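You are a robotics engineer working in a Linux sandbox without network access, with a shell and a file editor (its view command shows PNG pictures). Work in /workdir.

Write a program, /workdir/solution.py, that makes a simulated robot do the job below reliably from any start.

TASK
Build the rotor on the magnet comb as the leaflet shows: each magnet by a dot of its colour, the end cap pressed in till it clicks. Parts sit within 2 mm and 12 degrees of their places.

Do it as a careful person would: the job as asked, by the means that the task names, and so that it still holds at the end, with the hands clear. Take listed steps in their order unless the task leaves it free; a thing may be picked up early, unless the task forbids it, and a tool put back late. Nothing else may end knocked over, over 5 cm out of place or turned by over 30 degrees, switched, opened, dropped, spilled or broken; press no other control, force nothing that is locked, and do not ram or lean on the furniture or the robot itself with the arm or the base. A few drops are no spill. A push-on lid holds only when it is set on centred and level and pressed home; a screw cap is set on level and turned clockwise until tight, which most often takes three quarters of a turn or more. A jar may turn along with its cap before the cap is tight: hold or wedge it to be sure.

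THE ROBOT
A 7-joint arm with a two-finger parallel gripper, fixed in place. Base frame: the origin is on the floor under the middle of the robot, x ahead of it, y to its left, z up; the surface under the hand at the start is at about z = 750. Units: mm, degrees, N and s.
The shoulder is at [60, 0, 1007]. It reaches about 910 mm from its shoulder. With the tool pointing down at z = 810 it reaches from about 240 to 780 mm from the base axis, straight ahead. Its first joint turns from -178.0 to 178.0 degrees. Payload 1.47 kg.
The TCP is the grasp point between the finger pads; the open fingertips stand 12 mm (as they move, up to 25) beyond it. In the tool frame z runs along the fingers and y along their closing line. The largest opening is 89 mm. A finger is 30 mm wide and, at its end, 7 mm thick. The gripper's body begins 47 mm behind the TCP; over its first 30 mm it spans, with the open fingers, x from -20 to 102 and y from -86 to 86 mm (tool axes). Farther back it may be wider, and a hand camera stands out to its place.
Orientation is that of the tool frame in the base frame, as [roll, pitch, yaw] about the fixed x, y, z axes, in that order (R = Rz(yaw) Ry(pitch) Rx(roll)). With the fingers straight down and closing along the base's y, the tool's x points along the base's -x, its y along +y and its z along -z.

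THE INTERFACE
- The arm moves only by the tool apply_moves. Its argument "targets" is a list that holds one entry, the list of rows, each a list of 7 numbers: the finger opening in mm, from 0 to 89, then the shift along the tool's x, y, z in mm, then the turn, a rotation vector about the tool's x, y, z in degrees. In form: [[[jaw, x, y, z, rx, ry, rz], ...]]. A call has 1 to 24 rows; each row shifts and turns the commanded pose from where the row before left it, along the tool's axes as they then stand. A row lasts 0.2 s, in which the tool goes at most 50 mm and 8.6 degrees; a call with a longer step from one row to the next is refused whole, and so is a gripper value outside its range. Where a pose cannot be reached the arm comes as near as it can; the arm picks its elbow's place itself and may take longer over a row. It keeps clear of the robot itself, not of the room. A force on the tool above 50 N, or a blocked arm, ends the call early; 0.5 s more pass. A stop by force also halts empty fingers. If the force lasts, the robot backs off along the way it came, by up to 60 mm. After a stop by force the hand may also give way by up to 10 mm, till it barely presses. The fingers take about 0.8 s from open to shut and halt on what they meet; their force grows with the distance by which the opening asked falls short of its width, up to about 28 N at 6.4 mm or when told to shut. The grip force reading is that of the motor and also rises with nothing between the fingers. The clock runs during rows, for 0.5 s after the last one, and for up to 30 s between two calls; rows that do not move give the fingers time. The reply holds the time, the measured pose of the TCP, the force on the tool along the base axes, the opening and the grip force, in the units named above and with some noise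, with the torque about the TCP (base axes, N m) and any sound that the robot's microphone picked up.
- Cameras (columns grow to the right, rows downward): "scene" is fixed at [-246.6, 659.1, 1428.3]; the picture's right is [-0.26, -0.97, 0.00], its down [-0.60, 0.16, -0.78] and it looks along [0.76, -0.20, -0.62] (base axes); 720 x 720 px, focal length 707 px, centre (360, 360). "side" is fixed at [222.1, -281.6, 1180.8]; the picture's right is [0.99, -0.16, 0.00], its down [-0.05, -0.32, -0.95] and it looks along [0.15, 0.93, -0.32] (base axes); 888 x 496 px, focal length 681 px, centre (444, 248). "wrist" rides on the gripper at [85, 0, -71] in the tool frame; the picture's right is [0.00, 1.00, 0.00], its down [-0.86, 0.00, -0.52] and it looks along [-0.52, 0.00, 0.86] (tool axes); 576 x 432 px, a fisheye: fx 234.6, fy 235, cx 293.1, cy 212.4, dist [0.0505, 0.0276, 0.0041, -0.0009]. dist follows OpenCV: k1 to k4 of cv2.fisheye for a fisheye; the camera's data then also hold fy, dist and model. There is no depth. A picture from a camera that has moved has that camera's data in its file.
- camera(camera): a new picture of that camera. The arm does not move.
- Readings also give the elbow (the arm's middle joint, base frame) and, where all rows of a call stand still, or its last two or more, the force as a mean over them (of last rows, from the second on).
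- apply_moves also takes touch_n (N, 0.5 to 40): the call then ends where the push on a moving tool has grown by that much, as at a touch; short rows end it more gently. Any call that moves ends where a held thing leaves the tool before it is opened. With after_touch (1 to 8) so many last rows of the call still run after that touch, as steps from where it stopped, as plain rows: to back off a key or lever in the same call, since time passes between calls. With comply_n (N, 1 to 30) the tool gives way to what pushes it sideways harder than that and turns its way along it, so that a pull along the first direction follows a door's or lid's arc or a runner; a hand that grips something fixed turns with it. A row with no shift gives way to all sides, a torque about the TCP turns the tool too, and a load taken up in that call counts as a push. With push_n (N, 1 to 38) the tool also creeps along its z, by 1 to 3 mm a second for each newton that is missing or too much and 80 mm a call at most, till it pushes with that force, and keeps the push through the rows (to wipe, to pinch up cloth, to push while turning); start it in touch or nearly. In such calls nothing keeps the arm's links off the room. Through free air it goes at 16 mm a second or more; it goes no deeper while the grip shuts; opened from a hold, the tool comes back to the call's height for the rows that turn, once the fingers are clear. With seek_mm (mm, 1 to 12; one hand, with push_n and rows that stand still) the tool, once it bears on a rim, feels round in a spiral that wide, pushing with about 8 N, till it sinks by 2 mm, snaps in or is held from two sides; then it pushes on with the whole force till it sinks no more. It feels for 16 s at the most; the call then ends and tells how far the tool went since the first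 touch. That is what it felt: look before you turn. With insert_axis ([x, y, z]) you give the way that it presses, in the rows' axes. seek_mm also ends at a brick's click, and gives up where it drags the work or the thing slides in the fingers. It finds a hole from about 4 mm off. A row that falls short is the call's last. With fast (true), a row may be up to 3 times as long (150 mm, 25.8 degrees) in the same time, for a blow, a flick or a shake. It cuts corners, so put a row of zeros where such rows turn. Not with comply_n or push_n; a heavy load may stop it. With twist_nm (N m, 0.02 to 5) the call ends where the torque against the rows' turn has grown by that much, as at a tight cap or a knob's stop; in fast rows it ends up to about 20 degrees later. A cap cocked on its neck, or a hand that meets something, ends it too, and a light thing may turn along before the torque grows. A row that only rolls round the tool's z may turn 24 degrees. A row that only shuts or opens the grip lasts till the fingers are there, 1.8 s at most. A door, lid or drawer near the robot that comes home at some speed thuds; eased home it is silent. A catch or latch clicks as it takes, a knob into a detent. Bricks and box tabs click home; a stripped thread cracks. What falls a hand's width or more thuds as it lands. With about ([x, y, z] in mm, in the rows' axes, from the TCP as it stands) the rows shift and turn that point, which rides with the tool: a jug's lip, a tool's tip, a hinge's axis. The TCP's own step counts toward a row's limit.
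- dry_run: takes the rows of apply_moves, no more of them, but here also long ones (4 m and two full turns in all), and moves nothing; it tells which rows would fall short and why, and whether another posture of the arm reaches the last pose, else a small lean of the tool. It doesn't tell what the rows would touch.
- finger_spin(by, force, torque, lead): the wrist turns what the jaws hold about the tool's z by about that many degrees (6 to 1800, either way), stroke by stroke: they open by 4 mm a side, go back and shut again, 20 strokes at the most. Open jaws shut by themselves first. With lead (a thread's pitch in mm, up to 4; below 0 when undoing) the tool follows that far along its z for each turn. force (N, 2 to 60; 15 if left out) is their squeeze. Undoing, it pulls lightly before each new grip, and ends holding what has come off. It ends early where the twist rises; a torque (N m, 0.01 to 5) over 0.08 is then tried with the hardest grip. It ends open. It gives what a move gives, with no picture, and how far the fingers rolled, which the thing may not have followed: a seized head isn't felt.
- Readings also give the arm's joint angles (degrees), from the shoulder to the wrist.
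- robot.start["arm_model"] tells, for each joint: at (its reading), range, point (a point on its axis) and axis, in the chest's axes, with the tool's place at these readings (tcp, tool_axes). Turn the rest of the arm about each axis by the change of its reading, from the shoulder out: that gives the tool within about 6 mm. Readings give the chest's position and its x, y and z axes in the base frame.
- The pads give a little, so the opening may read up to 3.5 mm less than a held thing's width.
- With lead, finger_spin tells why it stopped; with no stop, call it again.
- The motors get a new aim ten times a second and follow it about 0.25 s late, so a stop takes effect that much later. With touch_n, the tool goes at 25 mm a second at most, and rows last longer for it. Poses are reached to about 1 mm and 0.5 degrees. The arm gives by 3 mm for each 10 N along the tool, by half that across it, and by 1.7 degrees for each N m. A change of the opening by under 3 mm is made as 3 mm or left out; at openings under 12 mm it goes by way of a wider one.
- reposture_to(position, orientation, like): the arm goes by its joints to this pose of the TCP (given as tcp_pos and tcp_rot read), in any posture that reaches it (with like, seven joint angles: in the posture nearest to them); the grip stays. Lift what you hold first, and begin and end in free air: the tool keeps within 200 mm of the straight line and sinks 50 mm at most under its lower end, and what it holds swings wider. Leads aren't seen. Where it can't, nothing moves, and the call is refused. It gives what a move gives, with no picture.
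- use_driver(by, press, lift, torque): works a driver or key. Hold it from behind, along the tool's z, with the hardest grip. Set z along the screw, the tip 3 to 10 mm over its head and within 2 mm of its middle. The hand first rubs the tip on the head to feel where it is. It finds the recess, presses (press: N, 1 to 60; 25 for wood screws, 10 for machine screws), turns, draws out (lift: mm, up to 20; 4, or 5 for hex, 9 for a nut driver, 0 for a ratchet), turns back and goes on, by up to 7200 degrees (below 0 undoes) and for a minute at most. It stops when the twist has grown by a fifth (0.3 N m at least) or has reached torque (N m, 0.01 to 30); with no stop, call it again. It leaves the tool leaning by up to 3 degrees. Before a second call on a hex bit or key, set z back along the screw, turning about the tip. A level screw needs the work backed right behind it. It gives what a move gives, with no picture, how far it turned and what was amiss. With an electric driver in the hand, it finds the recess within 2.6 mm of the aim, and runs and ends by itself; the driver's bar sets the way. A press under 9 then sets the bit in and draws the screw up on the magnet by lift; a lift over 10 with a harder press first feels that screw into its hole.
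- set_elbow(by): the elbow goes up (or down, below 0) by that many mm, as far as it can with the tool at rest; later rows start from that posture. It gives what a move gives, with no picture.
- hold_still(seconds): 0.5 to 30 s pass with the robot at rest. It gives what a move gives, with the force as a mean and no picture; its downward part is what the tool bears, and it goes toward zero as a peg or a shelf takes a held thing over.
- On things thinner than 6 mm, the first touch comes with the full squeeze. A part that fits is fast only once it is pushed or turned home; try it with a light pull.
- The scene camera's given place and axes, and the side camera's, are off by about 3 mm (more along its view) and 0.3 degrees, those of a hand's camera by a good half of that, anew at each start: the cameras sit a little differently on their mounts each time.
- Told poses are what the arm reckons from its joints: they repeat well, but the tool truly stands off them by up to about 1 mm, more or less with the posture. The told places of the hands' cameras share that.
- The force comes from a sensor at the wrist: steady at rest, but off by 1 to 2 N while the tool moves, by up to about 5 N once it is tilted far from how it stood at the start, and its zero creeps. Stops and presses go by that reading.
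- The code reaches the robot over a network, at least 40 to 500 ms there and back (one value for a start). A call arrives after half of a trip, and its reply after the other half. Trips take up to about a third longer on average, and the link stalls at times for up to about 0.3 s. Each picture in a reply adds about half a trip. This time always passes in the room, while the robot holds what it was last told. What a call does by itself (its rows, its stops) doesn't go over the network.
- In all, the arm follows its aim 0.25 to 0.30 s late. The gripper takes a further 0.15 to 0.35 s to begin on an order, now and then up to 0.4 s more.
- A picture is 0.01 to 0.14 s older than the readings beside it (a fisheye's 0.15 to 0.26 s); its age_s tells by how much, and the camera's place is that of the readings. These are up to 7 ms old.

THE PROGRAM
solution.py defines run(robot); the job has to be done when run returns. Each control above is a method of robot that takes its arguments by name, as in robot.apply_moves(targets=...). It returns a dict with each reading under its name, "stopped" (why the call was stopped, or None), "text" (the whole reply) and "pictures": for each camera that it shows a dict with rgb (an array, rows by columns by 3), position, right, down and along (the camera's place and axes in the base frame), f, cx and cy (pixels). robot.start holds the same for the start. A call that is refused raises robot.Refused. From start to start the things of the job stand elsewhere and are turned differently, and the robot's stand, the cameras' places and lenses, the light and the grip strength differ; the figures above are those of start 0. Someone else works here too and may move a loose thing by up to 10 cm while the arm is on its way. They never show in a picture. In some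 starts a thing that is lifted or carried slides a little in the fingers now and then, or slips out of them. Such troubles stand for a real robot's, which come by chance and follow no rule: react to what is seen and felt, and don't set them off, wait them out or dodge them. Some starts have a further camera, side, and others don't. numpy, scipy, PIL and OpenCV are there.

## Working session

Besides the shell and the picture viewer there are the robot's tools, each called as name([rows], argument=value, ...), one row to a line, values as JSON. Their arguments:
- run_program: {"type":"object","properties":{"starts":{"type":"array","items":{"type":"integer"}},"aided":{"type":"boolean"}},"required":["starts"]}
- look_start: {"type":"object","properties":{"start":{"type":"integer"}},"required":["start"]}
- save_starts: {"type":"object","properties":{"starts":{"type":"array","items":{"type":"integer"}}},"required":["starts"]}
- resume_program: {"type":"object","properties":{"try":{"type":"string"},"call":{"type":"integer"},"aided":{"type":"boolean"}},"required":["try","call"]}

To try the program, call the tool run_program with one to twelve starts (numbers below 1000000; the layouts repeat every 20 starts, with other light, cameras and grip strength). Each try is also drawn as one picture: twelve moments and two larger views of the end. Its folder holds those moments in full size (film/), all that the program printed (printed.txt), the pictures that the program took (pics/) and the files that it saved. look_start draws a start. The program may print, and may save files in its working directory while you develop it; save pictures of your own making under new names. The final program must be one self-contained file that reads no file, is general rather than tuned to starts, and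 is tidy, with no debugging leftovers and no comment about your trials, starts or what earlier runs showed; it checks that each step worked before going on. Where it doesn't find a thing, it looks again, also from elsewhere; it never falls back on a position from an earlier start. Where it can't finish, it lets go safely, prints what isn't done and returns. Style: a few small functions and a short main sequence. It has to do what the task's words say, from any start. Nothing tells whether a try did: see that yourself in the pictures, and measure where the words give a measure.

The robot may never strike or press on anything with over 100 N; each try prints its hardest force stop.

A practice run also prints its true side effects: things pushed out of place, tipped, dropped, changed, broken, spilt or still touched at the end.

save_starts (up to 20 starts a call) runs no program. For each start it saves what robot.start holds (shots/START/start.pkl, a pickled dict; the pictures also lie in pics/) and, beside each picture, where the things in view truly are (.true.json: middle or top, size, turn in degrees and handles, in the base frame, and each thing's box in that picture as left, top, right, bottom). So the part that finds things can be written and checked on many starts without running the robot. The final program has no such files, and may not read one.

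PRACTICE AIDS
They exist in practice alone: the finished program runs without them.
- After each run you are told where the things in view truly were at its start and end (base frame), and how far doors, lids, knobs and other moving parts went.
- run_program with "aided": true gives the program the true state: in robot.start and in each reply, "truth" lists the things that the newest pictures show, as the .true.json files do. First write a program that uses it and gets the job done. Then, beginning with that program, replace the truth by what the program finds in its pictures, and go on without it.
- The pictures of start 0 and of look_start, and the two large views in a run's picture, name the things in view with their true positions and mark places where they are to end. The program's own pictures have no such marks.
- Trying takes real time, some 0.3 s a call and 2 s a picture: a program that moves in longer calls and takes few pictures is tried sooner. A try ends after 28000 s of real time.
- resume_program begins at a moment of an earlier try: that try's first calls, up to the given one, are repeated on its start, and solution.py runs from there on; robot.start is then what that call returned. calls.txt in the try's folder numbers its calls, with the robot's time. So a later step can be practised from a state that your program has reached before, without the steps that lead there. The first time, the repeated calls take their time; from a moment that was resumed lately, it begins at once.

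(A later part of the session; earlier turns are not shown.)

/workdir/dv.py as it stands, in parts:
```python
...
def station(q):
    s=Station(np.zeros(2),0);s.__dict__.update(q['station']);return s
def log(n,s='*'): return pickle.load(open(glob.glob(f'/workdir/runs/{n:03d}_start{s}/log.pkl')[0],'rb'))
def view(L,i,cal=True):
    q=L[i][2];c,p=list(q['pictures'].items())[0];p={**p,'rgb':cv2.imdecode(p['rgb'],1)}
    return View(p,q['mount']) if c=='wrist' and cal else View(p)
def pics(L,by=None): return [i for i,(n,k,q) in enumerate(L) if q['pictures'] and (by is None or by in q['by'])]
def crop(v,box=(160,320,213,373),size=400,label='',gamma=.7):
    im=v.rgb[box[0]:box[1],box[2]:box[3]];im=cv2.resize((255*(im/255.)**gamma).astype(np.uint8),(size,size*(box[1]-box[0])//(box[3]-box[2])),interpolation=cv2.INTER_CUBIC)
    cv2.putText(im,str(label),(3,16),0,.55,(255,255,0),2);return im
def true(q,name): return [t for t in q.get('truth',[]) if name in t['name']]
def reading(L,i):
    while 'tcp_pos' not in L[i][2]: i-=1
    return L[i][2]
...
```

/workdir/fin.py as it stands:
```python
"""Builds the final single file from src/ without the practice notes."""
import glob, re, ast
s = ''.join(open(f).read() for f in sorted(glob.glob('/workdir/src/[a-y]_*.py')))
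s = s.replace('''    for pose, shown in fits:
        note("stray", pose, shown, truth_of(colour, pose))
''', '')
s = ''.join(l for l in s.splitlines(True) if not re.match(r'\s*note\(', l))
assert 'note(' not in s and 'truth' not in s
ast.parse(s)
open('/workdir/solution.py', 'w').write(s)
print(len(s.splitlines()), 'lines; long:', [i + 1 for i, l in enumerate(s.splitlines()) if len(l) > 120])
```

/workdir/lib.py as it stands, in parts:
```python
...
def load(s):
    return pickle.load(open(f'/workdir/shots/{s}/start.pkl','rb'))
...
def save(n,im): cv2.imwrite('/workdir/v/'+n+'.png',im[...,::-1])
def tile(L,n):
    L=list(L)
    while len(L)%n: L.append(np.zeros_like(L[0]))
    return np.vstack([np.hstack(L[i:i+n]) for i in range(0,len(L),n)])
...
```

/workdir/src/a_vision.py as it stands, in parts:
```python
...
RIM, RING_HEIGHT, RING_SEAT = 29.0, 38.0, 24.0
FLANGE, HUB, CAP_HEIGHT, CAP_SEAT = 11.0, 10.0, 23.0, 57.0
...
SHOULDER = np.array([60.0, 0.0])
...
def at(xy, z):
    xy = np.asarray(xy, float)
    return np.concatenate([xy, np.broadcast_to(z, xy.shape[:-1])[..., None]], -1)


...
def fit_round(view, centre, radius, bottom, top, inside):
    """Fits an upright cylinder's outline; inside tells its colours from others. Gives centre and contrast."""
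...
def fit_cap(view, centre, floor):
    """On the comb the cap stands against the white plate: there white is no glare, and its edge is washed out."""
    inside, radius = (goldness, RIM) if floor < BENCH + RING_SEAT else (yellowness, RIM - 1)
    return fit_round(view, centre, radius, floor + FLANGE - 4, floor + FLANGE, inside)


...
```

run_program(starts=[413,476,350,539,560], aided=true)

```text
start 413: the program ran to its end; ended at 144 s after 98 calls; force stops 0; side effects: none; picture: runs/034_start413/film.png
truly, at the start (base frame, mm): steel rotor ring middle [348.0, -160.0, 769.0], turned -163.0 degrees; red magnet blank middle [378.0, 52.0, 772.0], turned -90.0 degrees; red magnet blank middle [378.0, 24.0, 772.0], turned -90.0 degrees; red magnet blank middle [378.0, -4.0, 772.0], turned -90.0 degrees; red magnet blank middle [378.0, -32.0, 772.0], turned -90.0 degrees; red magnet blank middle [422.0, 38.0, 772.0], turned -90.0 degrees; red magnet blank middle [422.0, 10.0, 772.0], turned -90.0 degrees; red magnet blank middle [422.0, -18.0, 772.0], turned -90.0 degrees; blue magnet blank middle [378.0, -288.0, 772.0], turned -90.0 degrees; blue magnet blank middle [378.0, -316.0, 772.0], turned -90.0 degrees; blue magnet blank middle [378.0, -344.0, 772.0], turned -90.0 degrees; blue magnet blank middle [378.0, -372.0, 772.0], turned -90.0 degrees; blue magnet blank middle [422.0, -302.0, 772.0], turned -90.0 degrees; blue magnet blank middle [422.0, -330.0, 772.0], turned -90.0 degrees; blue magnet blank middle [422.0, -358.0, 772.0], turned -90.0 degrees; spoked end cap middle [524.0, -382.0, 761.0], turned -24.0 degrees
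truly, at the end (base frame, mm): steel rotor ring middle [490.0, -160.0, 793.0], turned -133.0 degrees; red magnet blank middle [378.0, 52.0, 772.0], turned -90.0 degrees; red magnet blank middle [378.0, 24.0, 772.0], turned -90.0 degrees; red magnet blank middle [378.0, -4.0, 772.0], turned -90.0 degrees; red magnet blank middle [378.0, -32.0, 772.0], turned -90.0 degrees; red magnet blank middle [422.0, 38.0, 772.0], turned -90.0 degrees; red magnet blank middle [422.0, 10.0, 772.0], turned -90.0 degrees; red magnet blank middle [422.0, -18.0, 772.0], turned -90.0 degrees; blue magnet blank middle [378.0, -288.0, 772.0], turned -90.0 degrees; blue magnet blank middle [378.0, -316.0, 772.0], turned -90.0 degrees; blue magnet blank middle [378.0, -344.0, 772.0], turned -90.0 degrees; blue magnet blank middle [378.0, -372.0, 772.0], turned -90.0 degrees; blue magnet blank middle [422.0, -302.0, 772.0], turned -90.0 degrees; blue magnet blank middle [422.0, -330.0, 772.0], turned -90.0 degrees; blue magnet blank middle [422.0, -358.0, 772.0], turned -90.0 degrees; spoked end cap middle [490.0, -160.0, 818.0], turned 31.0 degrees
[61] FOOT [ 0.12 -0.15 38.05] -230 0 20.0
[63] OVER -175.85 0 [-0.18  0.22 25.3 ]
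[85] HUB 0.4 True
[90] HEARD snap
The rotor is built.
real 132

start 476: the program ran to its end; ended at 157 s after 92 calls; force stops 0; side effects: none; picture: runs/034_start476/film.png
truly, at the start (base frame, mm): steel rotor ring middle [361.0, -51.0, 769.0], turned 122.0 degrees; red magnet blank middle [378.0, 202.0, 772.0], turned -90.0 degrees; red magnet blank middle [378.0, 174.0, 772.0], turned -90.0 degrees; red magnet blank middle [378.0, 146.0, 772.0], turned -90.0 degrees; red magnet blank middle [378.0, 118.0, 772.0], turned -90.0 degrees; red magnet blank middle [422.0, 188.0, 772.0], turned -90.0 degrees; red magnet blank middle [422.0, 160.0, 772.0], turned -90.0 degrees; red magnet blank middle [422.0, 132.0, 772.0], turned -90.0 degrees; blue magnet blank middle [378.0, -138.0, 772.0], turned -90.0 degrees; blue magnet blank middle [378.0, -166.0, 772.0], turned -90.0 degrees; blue magnet blank middle [378.0, -194.0, 772.0], turned -90.0 degrees; blue magnet blank middle [378.0, -222.0, 772.0], turned -90.0 degrees; blue magnet blank middle [422.0, -152.0, 772.0], turned -90.0 degrees; blue magnet blank middle [422.0, -180.0, 772.0], turned -90.0 degrees; blue magnet blank middle [422.0, -208.0, 772.0], turned -90.0 degrees; spoked end cap middle [514.0, -180.0, 761.0], turned -29.0 degrees
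truly, at the end (base frame, mm): steel rotor ring middle [490.0, -10.0, 793.0], turned 171.0 degrees; red magnet blank middle [378.0, 202.0, 772.0], turned -90.0 degrees; red magnet blank middle [378.0, 174.0, 772.0], turned -90.0 degrees; red magnet blank middle [378.0, 146.0, 772.0], turned -90.0 degrees; red magnet blank middle [378.0, 118.0, 772.0], turned -90.0 degrees; red magnet blank middle [422.0, 188.0, 772.0], turned -90.0 degrees; red magnet blank middle [422.0, 160.0, 772.0], turned -90.0 degrees; red magnet blank middle [422.0, 132.0, 772.0], turned -90.0 degrees; blue magnet blank middle [378.0, -138.0, 772.0], turned -90.0 degrees; blue magnet blank middle [378.0, -166.0, 772.0], turned -90.0 degrees; blue magnet blank middle [378.0, -194.0, 772.0], turned -90.0 degrees; blue magnet blank middle [378.0, -222.0, 772.0], turned -90.0 degrees; blue magnet blank middle [422.0, -152.0, 772.0], turned -90.0 degrees; blue magnet blank middle [422.0, -180.0, 772.0], turned -90.0 degrees; blue magnet blank middle [422.0, -208.0, 772.0], turned -90.0 degrees; spoked end cap middle [490.0, -10.0, 818.0], turned 30.0 degrees
[62] FOOT [ 0.19 -0.1  38.15] -220 0 19.7
[64] OVER -160.74 0 [ 0.13  0.2  24.75]
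[82] HUB 0.4 True
[85] HEARD snap
The rotor is built.
real 133

start 350: the program ran to its end; ended at 150 s after 98 calls; force stops 0; side effects: none; picture: runs/034_start350/film.png
truly, at the start (base frame, mm): steel rotor ring middle [379.0, 505.0, 769.0], turned -140.0 degrees; red magnet blank middle [266.0, 410.0, 772.0], turned -45.0 degrees; red magnet blank middle [286.0, 390.0, 772.0], turned -45.0 degrees; red magnet blank middle [305.0, 371.0, 772.0], turned -45.0 degrees; red magnet blank middle [325.0, 351.0, 772.0], turned -45.0 degrees; red magnet blank middle [307.0, 431.0, 772.0], turned -45.0 degrees; red magnet blank middle [327.0, 412.0, 772.0], turned -45.0 degrees; red magnet blank middle [346.0, 392.0, 772.0], turned -45.0 degrees; blue magnet blank middle [506.0, 170.0, 772.0], turned -45.0 degrees; blue magnet blank middle [526.0, 150.0, 772.0], turned -45.0 degrees; blue magnet blank middle [546.0, 130.0, 772.0], turned -45.0 degrees; blue magnet blank middle [566.0, 111.0, 772.0], turned -45.0 degrees; blue magnet blank middle [547.0, 191.0, 772.0], turned -45.0 degrees; blue magnet blank middle [567.0, 171.0, 772.0], turned -45.0 degrees; blue magnet blank middle [587.0, 152.0, 772.0], turned -45.0 degrees; spoked end cap middle [412.0, 260.0, 761.0], turned 99.0 degrees
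truly, at the end (base frame, mm): steel rotor ring middle [495.0, 340.0, 793.0], turned 67.0 degrees; red magnet blank middle [266.0, 410.0, 772.0], turned -45.0 degrees; red magnet blank middle [286.0, 390.0, 772.0], turned -45.0 degrees; red magnet blank middle [305.0, 371.0, 772.0], turned -45.0 degrees; red magnet blank middle [325.0, 351.0, 772.0], turned -45.0 degrees; red magnet blank middle [307.0, 431.0, 772.0], turned -45.0 degrees; red magnet blank middle [327.0, 412.0, 772.0], turned -45.0 degrees; red magnet blank middle [346.0, 392.0, 772.0], turned -45.0 degrees; blue magnet blank middle [506.0, 170.0, 772.0], turned -45.0 degrees; blue magnet blank middle [526.0, 150.0, 772.0], turned -45.0 degrees; blue magnet blank middle [546.0, 130.0, 772.0], turned -45.0 degrees; blue magnet blank middle [566.0, 111.0, 772.0], turned -45.0 degrees; blue magnet blank middle [547.0, 191.0, 772.0], turned -45.0 degrees; blue magnet blank middle [567.0, 171.0, 772.0], turned -45.0 degrees; blue magnet blank middle [587.0, 152.0, 772.0], turned -45.0 degrees; spoked end cap middle [495.0, 340.0, 818.0], turned 136.0 degrees
[61] FOOT [-0.16 -0.02 38.15] -180 0 19.7
[63] OVER -143.67 0 [ 0.24  0.24 25.  ]
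[85] HUB 0.3 True
[90] HEARD snap
The rotor is built.
real 136

start 539: the program ran to its end; ended at 159 s after 95 calls; force stops 0; side effects: none; picture: runs/034_start539/film.png
truly, at the start (base frame, mm): steel rotor ring middle [392.0, 272.0, 769.0], turned -60.0 degrees; red magnet blank middle [266.0, 481.0, 772.0], turned -45.0 degrees; red magnet blank middle [285.0, 461.0, 772.0], turned -45.0 degrees; red magnet blank middle [305.0, 441.0, 772.0], turned -45.0 degrees; red magnet blank middle [325.0, 422.0, 772.0], turned -45.0 degrees; red magnet blank middle [307.0, 502.0, 772.0], turned -45.0 degrees; red magnet blank middle [326.0, 482.0, 772.0], turned -45.0 degrees; red magnet blank middle [346.0, 463.0, 772.0], turned -45.0 degrees; blue magnet blank middle [506.0, 241.0, 772.0], turned -45.0 degrees; blue magnet blank middle [526.0, 221.0, 772.0], turned -45.0 degrees; blue magnet blank middle [546.0, 201.0, 772.0], turned -45.0 degrees; blue magnet blank middle [566.0, 181.0, 772.0], turned -45.0 degrees; blue magnet blank middle [547.0, 262.0, 772.0], turned -45.0 degrees; blue magnet blank middle [567.0, 242.0, 772.0], turned -45.0 degrees; blue magnet blank middle [587.0, 222.0, 772.0], turned -45.0 degrees; spoked end cap middle [598.0, 338.0, 761.0], turned -106.0 degrees
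truly, at the end (base frame, mm): steel rotor ring middle [495.0, 410.0, 793.0], turned -56.0 degrees; red magnet blank middle [266.0, 481.0, 772.0], turned -45.0 degrees; red magnet blank middle [285.0, 461.0, 772.0], turned -45.0 degrees; red magnet blank middle [305.0, 441.0, 772.0], turned -45.0 degrees; red magnet blank middle [325.0, 422.0, 772.0], turned -45.0 degrees; red magnet blank middle [307.0, 502.0, 772.0], turned -45.0 degrees; red magnet blank middle [326.0, 482.0, 772.0], turned -45.0 degrees; red magnet blank middle [346.0, 463.0, 772.0], turned -45.0 degrees; blue magnet blank middle [506.0, 241.0, 772.0], turned -45.0 degrees; blue magnet blank middle [526.0, 221.0, 772.0], turned -45.0 degrees; blue magnet blank middle [546.0, 201.0, 772.0], turned -45.0 degrees; blue magnet blank middle [566.0, 181.0, 772.0], turned -45.0 degrees; blue magnet blank middle [547.0, 262.0, 772.0], turned -45.0 degrees; blue magnet blank middle [567.0, 242.0, 772.0], turned -45.0 degrees; blue magnet blank middle [587.0, 222.0, 772.0], turned -45.0 degrees; spoked end cap middle [495.0, 410.0, 818.0], turned -46.0 degrees
[61] FOOT [-0.1   0.11 38.2 ] -170 0 19.9
[63] OVER -108.94 0 [-0.01  0.19 24.55]
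[84] HUB 0.0 True
[87] HEARD snap
The rotor is built.
real 136

start 560: the program ran to its end; ended at 137 s after 85 calls; force stops 0; side effects: none; picture: runs/034_start560/film.png
truly, at the start (base frame, mm): steel rotor ring middle [318.0, 694.0, 769.0], turned -74.0 degrees; red magnet blank middle [230.0, 587.0, 772.0], turned -45.0 degrees; red magnet blank middle [250.0, 567.0, 772.0], turned -45.0 degrees; red magnet blank middle [270.0, 547.0, 772.0], turned -45.0 degrees; red magnet blank middle [290.0, 528.0, 772.0], turned -45.0 degrees; red magnet blank middle [271.0, 608.0, 772.0], turned -45.0 degrees; red magnet blank middle [291.0, 588.0, 772.0], turned -45.0 degrees; red magnet blank middle [311.0, 569.0, 772.0], turned -45.0 degrees; blue magnet blank middle [471.0, 347.0, 772.0], turned -45.0 degrees; blue magnet blank middle [491.0, 327.0, 772.0], turned -45.0 degrees; blue magnet blank middle [510.0, 307.0, 772.0], turned -45.0 degrees; blue magnet blank middle [530.0, 287.0, 772.0], turned -45.0 degrees; blue magnet blank middle [512.0, 368.0, 772.0], turned -45.0 degrees; blue magnet blank middle [532.0, 348.0, 772.0], turned -45.0 degrees; blue magnet blank middle [551.0, 328.0, 772.0], turned -45.0 degrees; spoked end cap middle [628.0, 401.0, 761.0], turned 132.0 degrees
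truly, at the end (base frame, mm): steel rotor ring middle [459.0, 516.0, 793.0], turned -109.0 degrees; red magnet blank middle [230.0, 587.0, 772.0], turned -45.0 degrees; red magnet blank middle [250.0, 567.0, 772.0], turned -45.0 degrees; red magnet blank middle [270.0, 547.0, 772.0], turned -45.0 degrees; red magnet blank middle [290.0, 528.0, 772.0], turned -45.0 degrees; red magnet blank middle [271.0, 608.0, 772.0], turned -45.0 degrees; red magnet blank middle [291.0, 588.0, 772.0], turned -45.0 degrees; red magnet blank middle [311.0, 569.0, 772.0], turned -45.0 degrees; blue magnet blank middle [471.0, 347.0, 772.0], turned -45.0 degrees; blue magnet blank middle [491.0, 327.0, 772.0], turned -45.0 degrees; blue magnet blank middle [510.0, 307.0, 772.0], turned -45.0 degrees; blue magnet blank middle [530.0, 287.0, 772.0], turned -45.0 degrees; blue magnet blank middle [512.0, 368.0, 772.0], turned -45.0 degrees; blue magnet blank middle [532.0, 348.0, 772.0], turned -45.0 degrees; blue magnet blank middle [551.0, 328.0, 772.0], turned -45.0 degrees; spoked end cap middle [459.0, 516.0, 818.0], turned -164.0 degrees
[61] FOOT [ 0.19  0.2  38.2 ] -190 0 19.5
[63] OVER -126.48 0 [-0.14 -0.06 25.15]
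[73] HUB 0.4 True
[77] HEARD snap
The rotor is built.
real 126
```

```bash
cd /workdir && python3 fin.py && cat > b2.py <<'P'
from dv import *
ims=[]
for st in (413,476,350,539,560):
    L=log(34,st); print('==',st)
    print('  ',[l.strip() for l in open(glob.glob(f'runs/034_start{st}/notes.txt')[0]) if 'lowered' in l or l.split()[1] in('cap','cal')])
    I=[i for i in pics(L,'put_cap_on')]
    s=station(L[I[1]][2]); t=np.array(true(L[I[1]][2],'cap')[0]['centre'][:2])
    v1,v2,v3=view(L,I[1]),view(L,I[2]),view(L,I[3])
    c1,k1=fit_cap(v1,t,s.bench); c2,k2=fit_cap(v2,c1,s.bench)
    r=reading(L,I[2]); R=Rotation.from_euler('xyz',r['tcp_rot'],degrees=True)
    print('   est-true',(c1-t).round(2),'again-est (tool)',R.inv().apply(at(c2-c1,0)).round(2),'contrast',round(k1,2),round(k2,2),'bench',round(s.bench,2),'mount',L[I[1]][2]['mount'].round(2))
    r3=reading(L,I[3]); R3=Rotation.from_euler('xyz',r3['tcp_rot'],degrees=True); p3=np.array(r3['tcp_pos'])
    c3,k3=fit_round(v3,p3[:2],RIM,p3[2]-38+FLANGE-4,p3[2]-38+FLANGE,yellowness)
    print('   held (tool)',R3.inv().apply(at(c3-p3[:2],0)).round(2),round(k3,2),'rot',r['tcp_rot'],r3['tcp_rot'],'comb est',s.centre.round(2))
    for i in range(I[3],I[3]+22):
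        q=L[i][2]
        if 'work_down' in q['by'] and 'feel' in q['by']: print('      ',(np.array(q['tcp_pos'][:2])-s.centre).round(1),q['tcp_pos'][2],q['wrist_force'],q['wrist_torque'],q['tcp_rot'])
    for v,c in ((v1,c1),(v2,c2),(v3,c3)):
        ims.append(crop(v,(40,280,173,413),300,st,1))
save('b2',tile(ims,3)) if 0 else cv2.imwrite('v/b2.png',np.vstack([np.hstack(ims[i:i+3]) for i in range(0,15,3)])[...,::-1])
P
python3 b2.py
```

```text
1231 lines; long: []
== 413
   ['[24] cal 0.48 8', '[44] lowered [0. 0.] -24.9', '[50] cap on 0.0 [-6.94 -3.17] False', '[54] cap 0.99 0.95 [221.  36.]', '[65] lowered [0. 0.] 1.45', '[68] lowered [0.9 0. ] 0.85', '[71] lowered [0.45 0.78] 1.25', '[74] lowered [-0.45  0.78] 0.05', '[77] lowered [-0.9  0. ] -0.95', '[82] cap on 0.99 [-0.03  0.02] False', '[96] cap on 1.0 [-0.13 -0.53] True']
   est-true [1.07 0.8 ] again-est (tool) [1.07 1.37 0.01] contrast 0.95 0.57 bench 750.0 mount [ 1.55  1.98  5.79 -0.   -0.17 -0.01]
   held (tool) [ 0.98 -0.33  0.  ] 0.46 rot [179.7, -0.1, -50.1] [-179.8, 0.0, 4.1] comb est [ 489.87 -160.37]
       [-0.1 -0.3] 848.5 [0.1, -0.2, 0.3] [0.07, 0.07, -0.01] [179.8, -0.3, 4.1]
       [-0.1 -0. ] 847.9 [-0.5, -0.1, -0.2] [0.02, 0.08, 0.0] [-179.8, 0.1, 4.0]
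       [0.9 0.1] 848.3 [-0.3, 0.0, 0.2] [0.03, 0.03, -0.01] [179.8, -0.3, 4.0]
       [-0.4  0.1] 847.1 [0.0, -0.1, 0.8] [0.05, 0.06, -0.01] [-179.8, 0.1, 4.2]
       [-0.3 -0.3] 846.1 [0.7, 0.1, 4.4] [0.07, 0.07, -0.01] [179.9, -0.2, 4.0]
== 476
   ['[25] cal 0.17 8', '[45] lowered [0. 0.] -24.93', '[51] cap on 0.01 [5.82 2.85] False', '[55] cap 0.89 0.97 [169.  24.]', '[66] lowered [0. 0.] 1.05', '[69] lowered [0.9 0. ] 0.95', '[72] lowered [0.45 0.78] 1.05', '[75] lowered [-0.45  0.78] -1.15', '[79] cap on 0.97 [0.32 0.45] False', '[90] cap on 0.97 [-0.27  0.05] True']
   est-true [0.67 0.85] again-est (tool) [ 1.09  0.89 -0.  ] contrast 0.97 0.52 bench 749.9 mount [ 0.61 -1.83  0.11  0.2  -0.17 -0.16]
   held (tool) [ 1.24  0.24 -0.01] 0.43 rot [-179.9, 0.0, -39.9] [-179.8, 0.4, 19.2] comb est [490.39  -9.75]
       [ 0.1 -0.2] 848.1 [0.0, 0.3, -0.3] [-0.01, 0.07, -0.01] [-180.0, -0.2, 19.1]
       [ 0.3 -0.1] 848.0 [-0.4, -0.1, -0.5] [0.01, 0.03, -0.01] [-179.7, 0.5, 19.6]
       [0.4 0.3] 848.1 [0.0, -0.7, -0.3] [0.02, 0.03, -0.01] [179.9, 0.3, 19.6]
       [0.2 0.6] 845.9 [-0.1, -0.3, 0.6] [-0.01, 0.03, -0.01] [-179.9, 1.0, 19.6]
== 350
   ['[24] cal 0.28 8', '[44] lowered [0. 0.] -7.0', '[50] cap on 0.02 [-1.18 -6.94] False', '[54] cap 1.0 0.97 [  -3. -115.]', '[65] lowered [0. 0.] 0.95', '[68] lowered [0.9 0. ] 1.05', '[71] lowered [0.45 0.78] 1.05', '[74] lowered [-0.45  0.78] 0.55', '[77] lowered [-0.9  0. ] -1.35', '[82] cap on 1.0 [-0.13  0.5 ] False', '[96] cap on 1.0 [0.4  0.27] True']
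   est-true [-0.53  0.8 ] again-est (tool) [1.12 0.24 0.  ] contrast 0.97 0.6 bench 750.2 mount [ 0.66  0.19 -0.82 -0.47 -0.03 -0.1 ]
   held (tool) [ 0.77  0.17 -0.  ] 0.51 rot [-179.9, -0.1, -0.1] [-179.9, 0.1, 36.3] comb est [494.97 340.25]
       [ 0. -0.] 848.3 [0.0, -0.5, 0.0] [0.01, 0.05, 0.0] [-179.9, 0.1, 36.3]
       [1.1 0.4] 848.4 [0.0, 0.1, -0.1] [-0.01, 0.04, -0.01] [179.8, 0.0, 36.5]
       [1.2 0.7] 848.4 [-0.3, -0.6, 0.1] [0.02, 0.07, 0.0] [180.0, -0.1, 36.3]
       [0.2 0.3] 847.9 [-0.1, -0.8, 0.4] [0.02, 0.06, -0.01] [-179.9, -0.2, 36.2]
       [0.2 0.5] 846.0 [0.3, -0.5, 3.0] [0.02, 0.07, -0.01] [179.8, 0.3, 36.2]
== 539
   ['[24] cal 0.21 8', '[44] lowered [0. 0.] -24.4', '[50] cap on 0.01 [5.73 4.03] False', '[54] cap 0.9 0.99 [124.  22.]', '[65] lowered [0. 0.] 0.1', '[68] lowered [0.9 0. ] 0.4', '[71] lowered [0.45 0.78] 0.5', '[74] lowered [-0.45  0.78] 0.5', '[77] lowered [-0.9  0. ] -0.4', '[81] cap on 0.93 [0.13 0.5 ] False', '[93] cap on 0.86 [-0.64  0.19] True']
   est-true [0.05 0.32] again-est (tool) [ 0.91  0.62 -0.  ] contrast 0.99 0.6 bench 749.5 mount [-1.92 -0.25 -1.74 -0.09  0.3   0.1 ]
   held (tool) [ 1.2  -0.21  0.  ] 0.56 rot [-179.9, 0.1, 10.2] [179.8, -0.1, 71.1] comb est [494.38 410.5 ]
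       [ 0.  -0.3] 846.8 [0.0, 0.2, -0.4] [-0.09, 0.03, 0.02] [179.8, 0.0, 71.0]
       [0.6 0.1] 847.1 [-0.4, 0.1, 0.0] [-0.11, 0.0, 0.01] [-179.7, 0.0, 71.0]
       [0.7 0.5] 847.2 [-0.3, 0.0, -0.2] [-0.09, 0.0, 0.02] [179.8, 0.0, 71.0]
       [0.4 0.7] 847.2 [0.3, 0.0, 0.4] [-0.07, 0.02, 0.01] [-179.8, -0.2, 70.9]
       [-0.1 -0.1] 846.3 [-0.2, -0.7, -0.5] [-0.11, 0.02, 0.01] [179.7, 0.3, 71.4]
== 560
   ['[24] cal 0.27 8', '[44] lowered [0. 0.] -24.74', '[50] cap on 0.02 [4.08 6.26] False', '[54] cap 0.95 1.0 [200.  39.]', '[65] lowered [0. 0.] -1.0', '[70] cap on 0.94 [0.83 0.66] False', '[83] cap on 0.97 [-0.27  0.42] True']
   est-true [0.8  1.15] again-est (tool) [0.56 0.87 0.  ] contrast 1.0 0.6 bench 750.5 mount [ 0.71  1.51 -0.75  0.27  0.06  0.34]
   held (tool) [ 1.   -0.25  0.  ] 0.45 rot [179.9, 0.0, -9.9] [-179.8, -0.1, 53.3] comb est [459.86 516.44]
       [0.3 0.2] 846.7 [-0.6, -0.8, 4.0] [-0.11, 0.07, -0.01] [-179.9, -0.2, 53.7]
```

```bash
cd /workdir && cat > b3.py <<'P'
from dv import *
for f in sorted(glob.glob('runs/*/log.pkl')):
    if int(f[5:8])<8: continue
    try: L=pickle.load(open(f,'rb'))
    except Exception: continue
    for i,(n,k,q) in enumerate(L):
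        if not q['pictures'] or 'wrist' not in q['pictures'] or 'station' not in q or 'mount' not in q: continue
        by=[b for b in q['by'] if b not in('f','look')]
        if by[-1:]!=['take_part'] or 'mount_ring' in by: continue
        s=station(q)
        if 'cap' not in s.loose: continue
        c1=s.loose['cap']; c2,k2=fit_cap(view(L,i),c1,s.bench)
        r=reading(L,i); R=Rotation.from_euler('xyz',r['tcp_rot'],degrees=True)
        F=[]; 
        for j in range(i+1,min(i+50,len(L))):
            qq=L[j][2]
            if qq['pictures'] and 'look_at_comb' in qq['by']: break
            if 'work_down' in qq['by'] and 'feel' in qq['by']: F.append(qq)
        if not F: continue
        R2=Rotation.from_euler('xyz',F[-1]['tcp_rot'],degrees=True)
        print(f[5:-8].ljust(14),'again-est',R.inv().apply(at(c2-c1,0))[:2].round(2),round(k2,2),'tilt',round(np.degrees(np.arccos(-R.as_matrix()[2,2]))),'tries',len(F),'end',R2.inv().apply(at(np.array(F[-1]['tcp_pos'][:2])-s.centre,0))[:2].round(1),'r',np.linalg.norm(c1-SHOULDER).round())
P
python3 b3.py
```

```text
023_start1     again-est [0.85 0.86] 0.62 tilt 0 tries 1 end [1.  0.1] r 656.0
023_start16    again-est [ 0.32 -0.97] 0.55 tilt 0 tries 1 end [ 0.9 -0.3] r 260.0
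024_start12    again-est [ 1.91 -0.28] 0.43 tilt 0 tries 6 end [ 0.2 -0.1] r 546.0
025_start14    again-est [ 1.39 -0.28] 0.56 tilt 0 tries 1 end [ 0.5 -0.4] r 482.0
026_start0     again-est [0.86 0.26] 0.56 tilt 0 tries 1 end [0.7 0.4] r 493.0
026_start10    again-est [1.42 0.38] 0.5 tilt 0 tries 1 end [ 0.4 -0. ] r 399.0
026_start13    again-est [1.   1.25] 0.57 tilt 0 tries 1 end [-0.1 -0.4] r 354.0
026_start3     again-est [-20.24  -8.67] 0.0 tilt 0 tries 1 end [   5.8 -183. ] r 341.0
026_start3     again-est [ 1.64 -0.59] 0.57 tilt 0 tries 1 end [0.4 0.1] r 398.0
026_start7     again-est [1.1  0.05] 0.53 tilt 0 tries 1 end [-0.4 -0.3] r 372.0
029_start14    again-est [ 1.45 -0.06] 0.56 tilt 0 tries 4 end [-1.5 -0.1] r 485.0
034_start350   again-est [1.15 0.19] 0.6 tilt 0 tries 5 end [ 0.4 -0.2] r 438.0
034_start413   again-est [1.1  1.34] 0.57 tilt 0 tries 5 end [-0.3  0.3] r 601.0
034_start476   again-est [1.11 0.87] 0.52 tilt 0 tries 4 end [ 0.4 -0.5] r 489.0
034_start539   again-est [0.91 0.62] 0.6 tilt 0 tries 5 end [-0.1 -0. ] r 636.0
034_start560   again-est [0.61 0.9 ] 0.6 tilt 0 tries 1 end [0.3 0.2] r 697.0
```

View /workdir/v/b2.png

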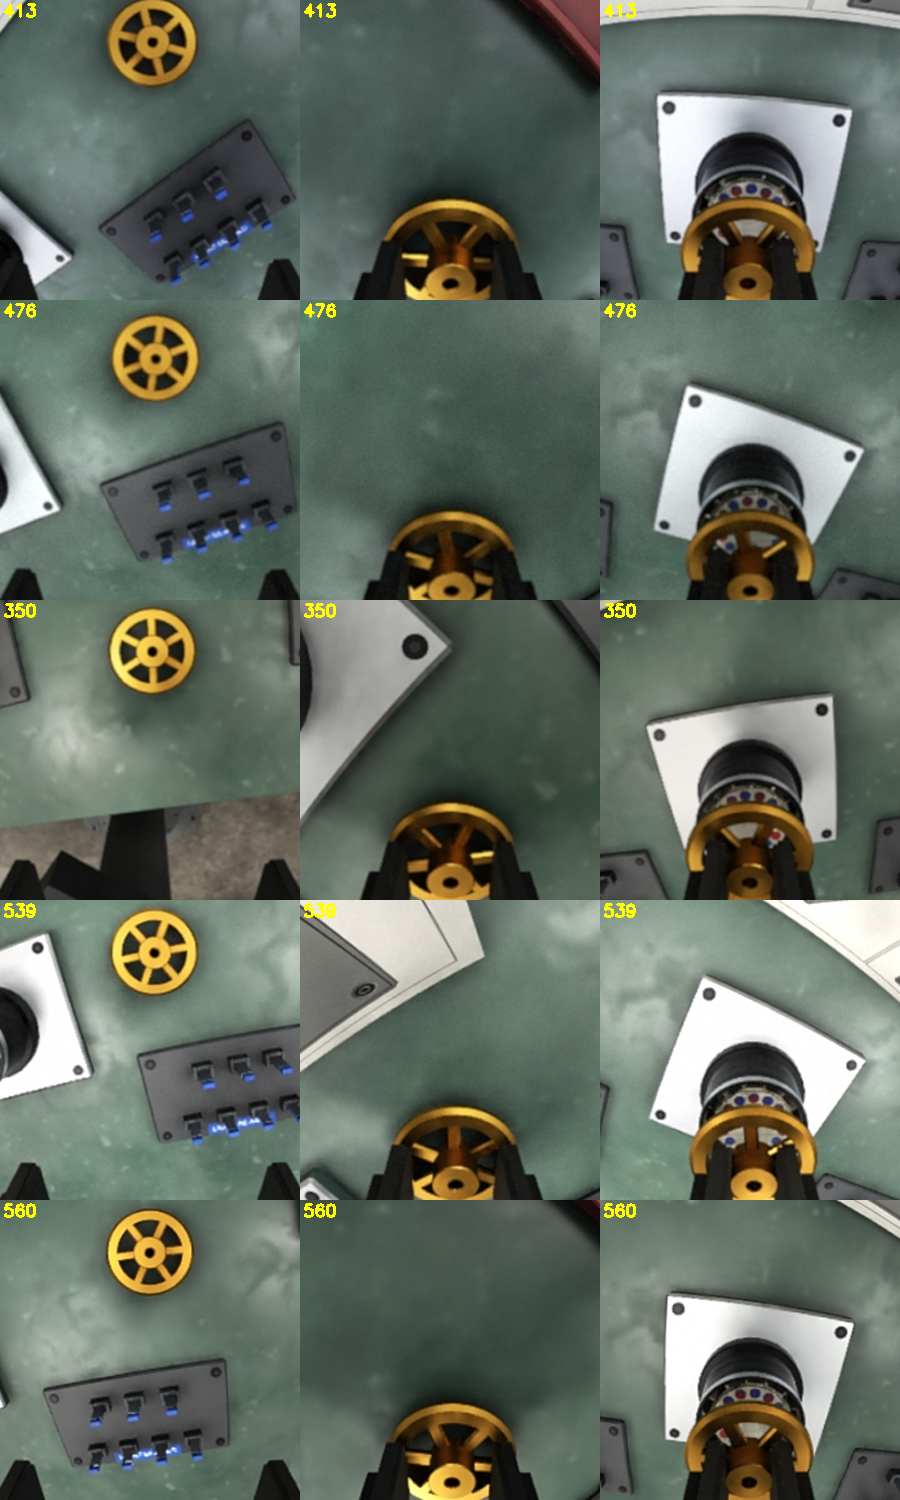

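```bash
cd /workdir && cmp solution.py old/final_v1.py && echo same && python3 - <<'P'
import glob,cv2,numpy as np
P=sorted(glob.glob('runs/033_start518/pics/*wrist.png'))[13:19]
ims=[cv2.putText(cv2.resize(cv2.imread(p),(432,324)),p.split('/')[-1],(4,18),0,.6,(0,255,255),2) for p in P]
cv2.imwrite('v/r518.png',np.vstack([np.hstack(ims[:3]),np.hstack(ims[3:])]))
P
sed -n 38,47p runs/033_start518/calls.txt
```

```text
same
38 62.4 s apply_moves
39 62.4 s camera
40 65.5 s apply_moves
41 67.3 s apply_moves
42 68.8 s apply_moves
43 69.8 s apply_moves
44 72.1 s apply_moves
45 73.3 s apply_moves
46 73.4 s camera
47 75.0 s apply_moves
```

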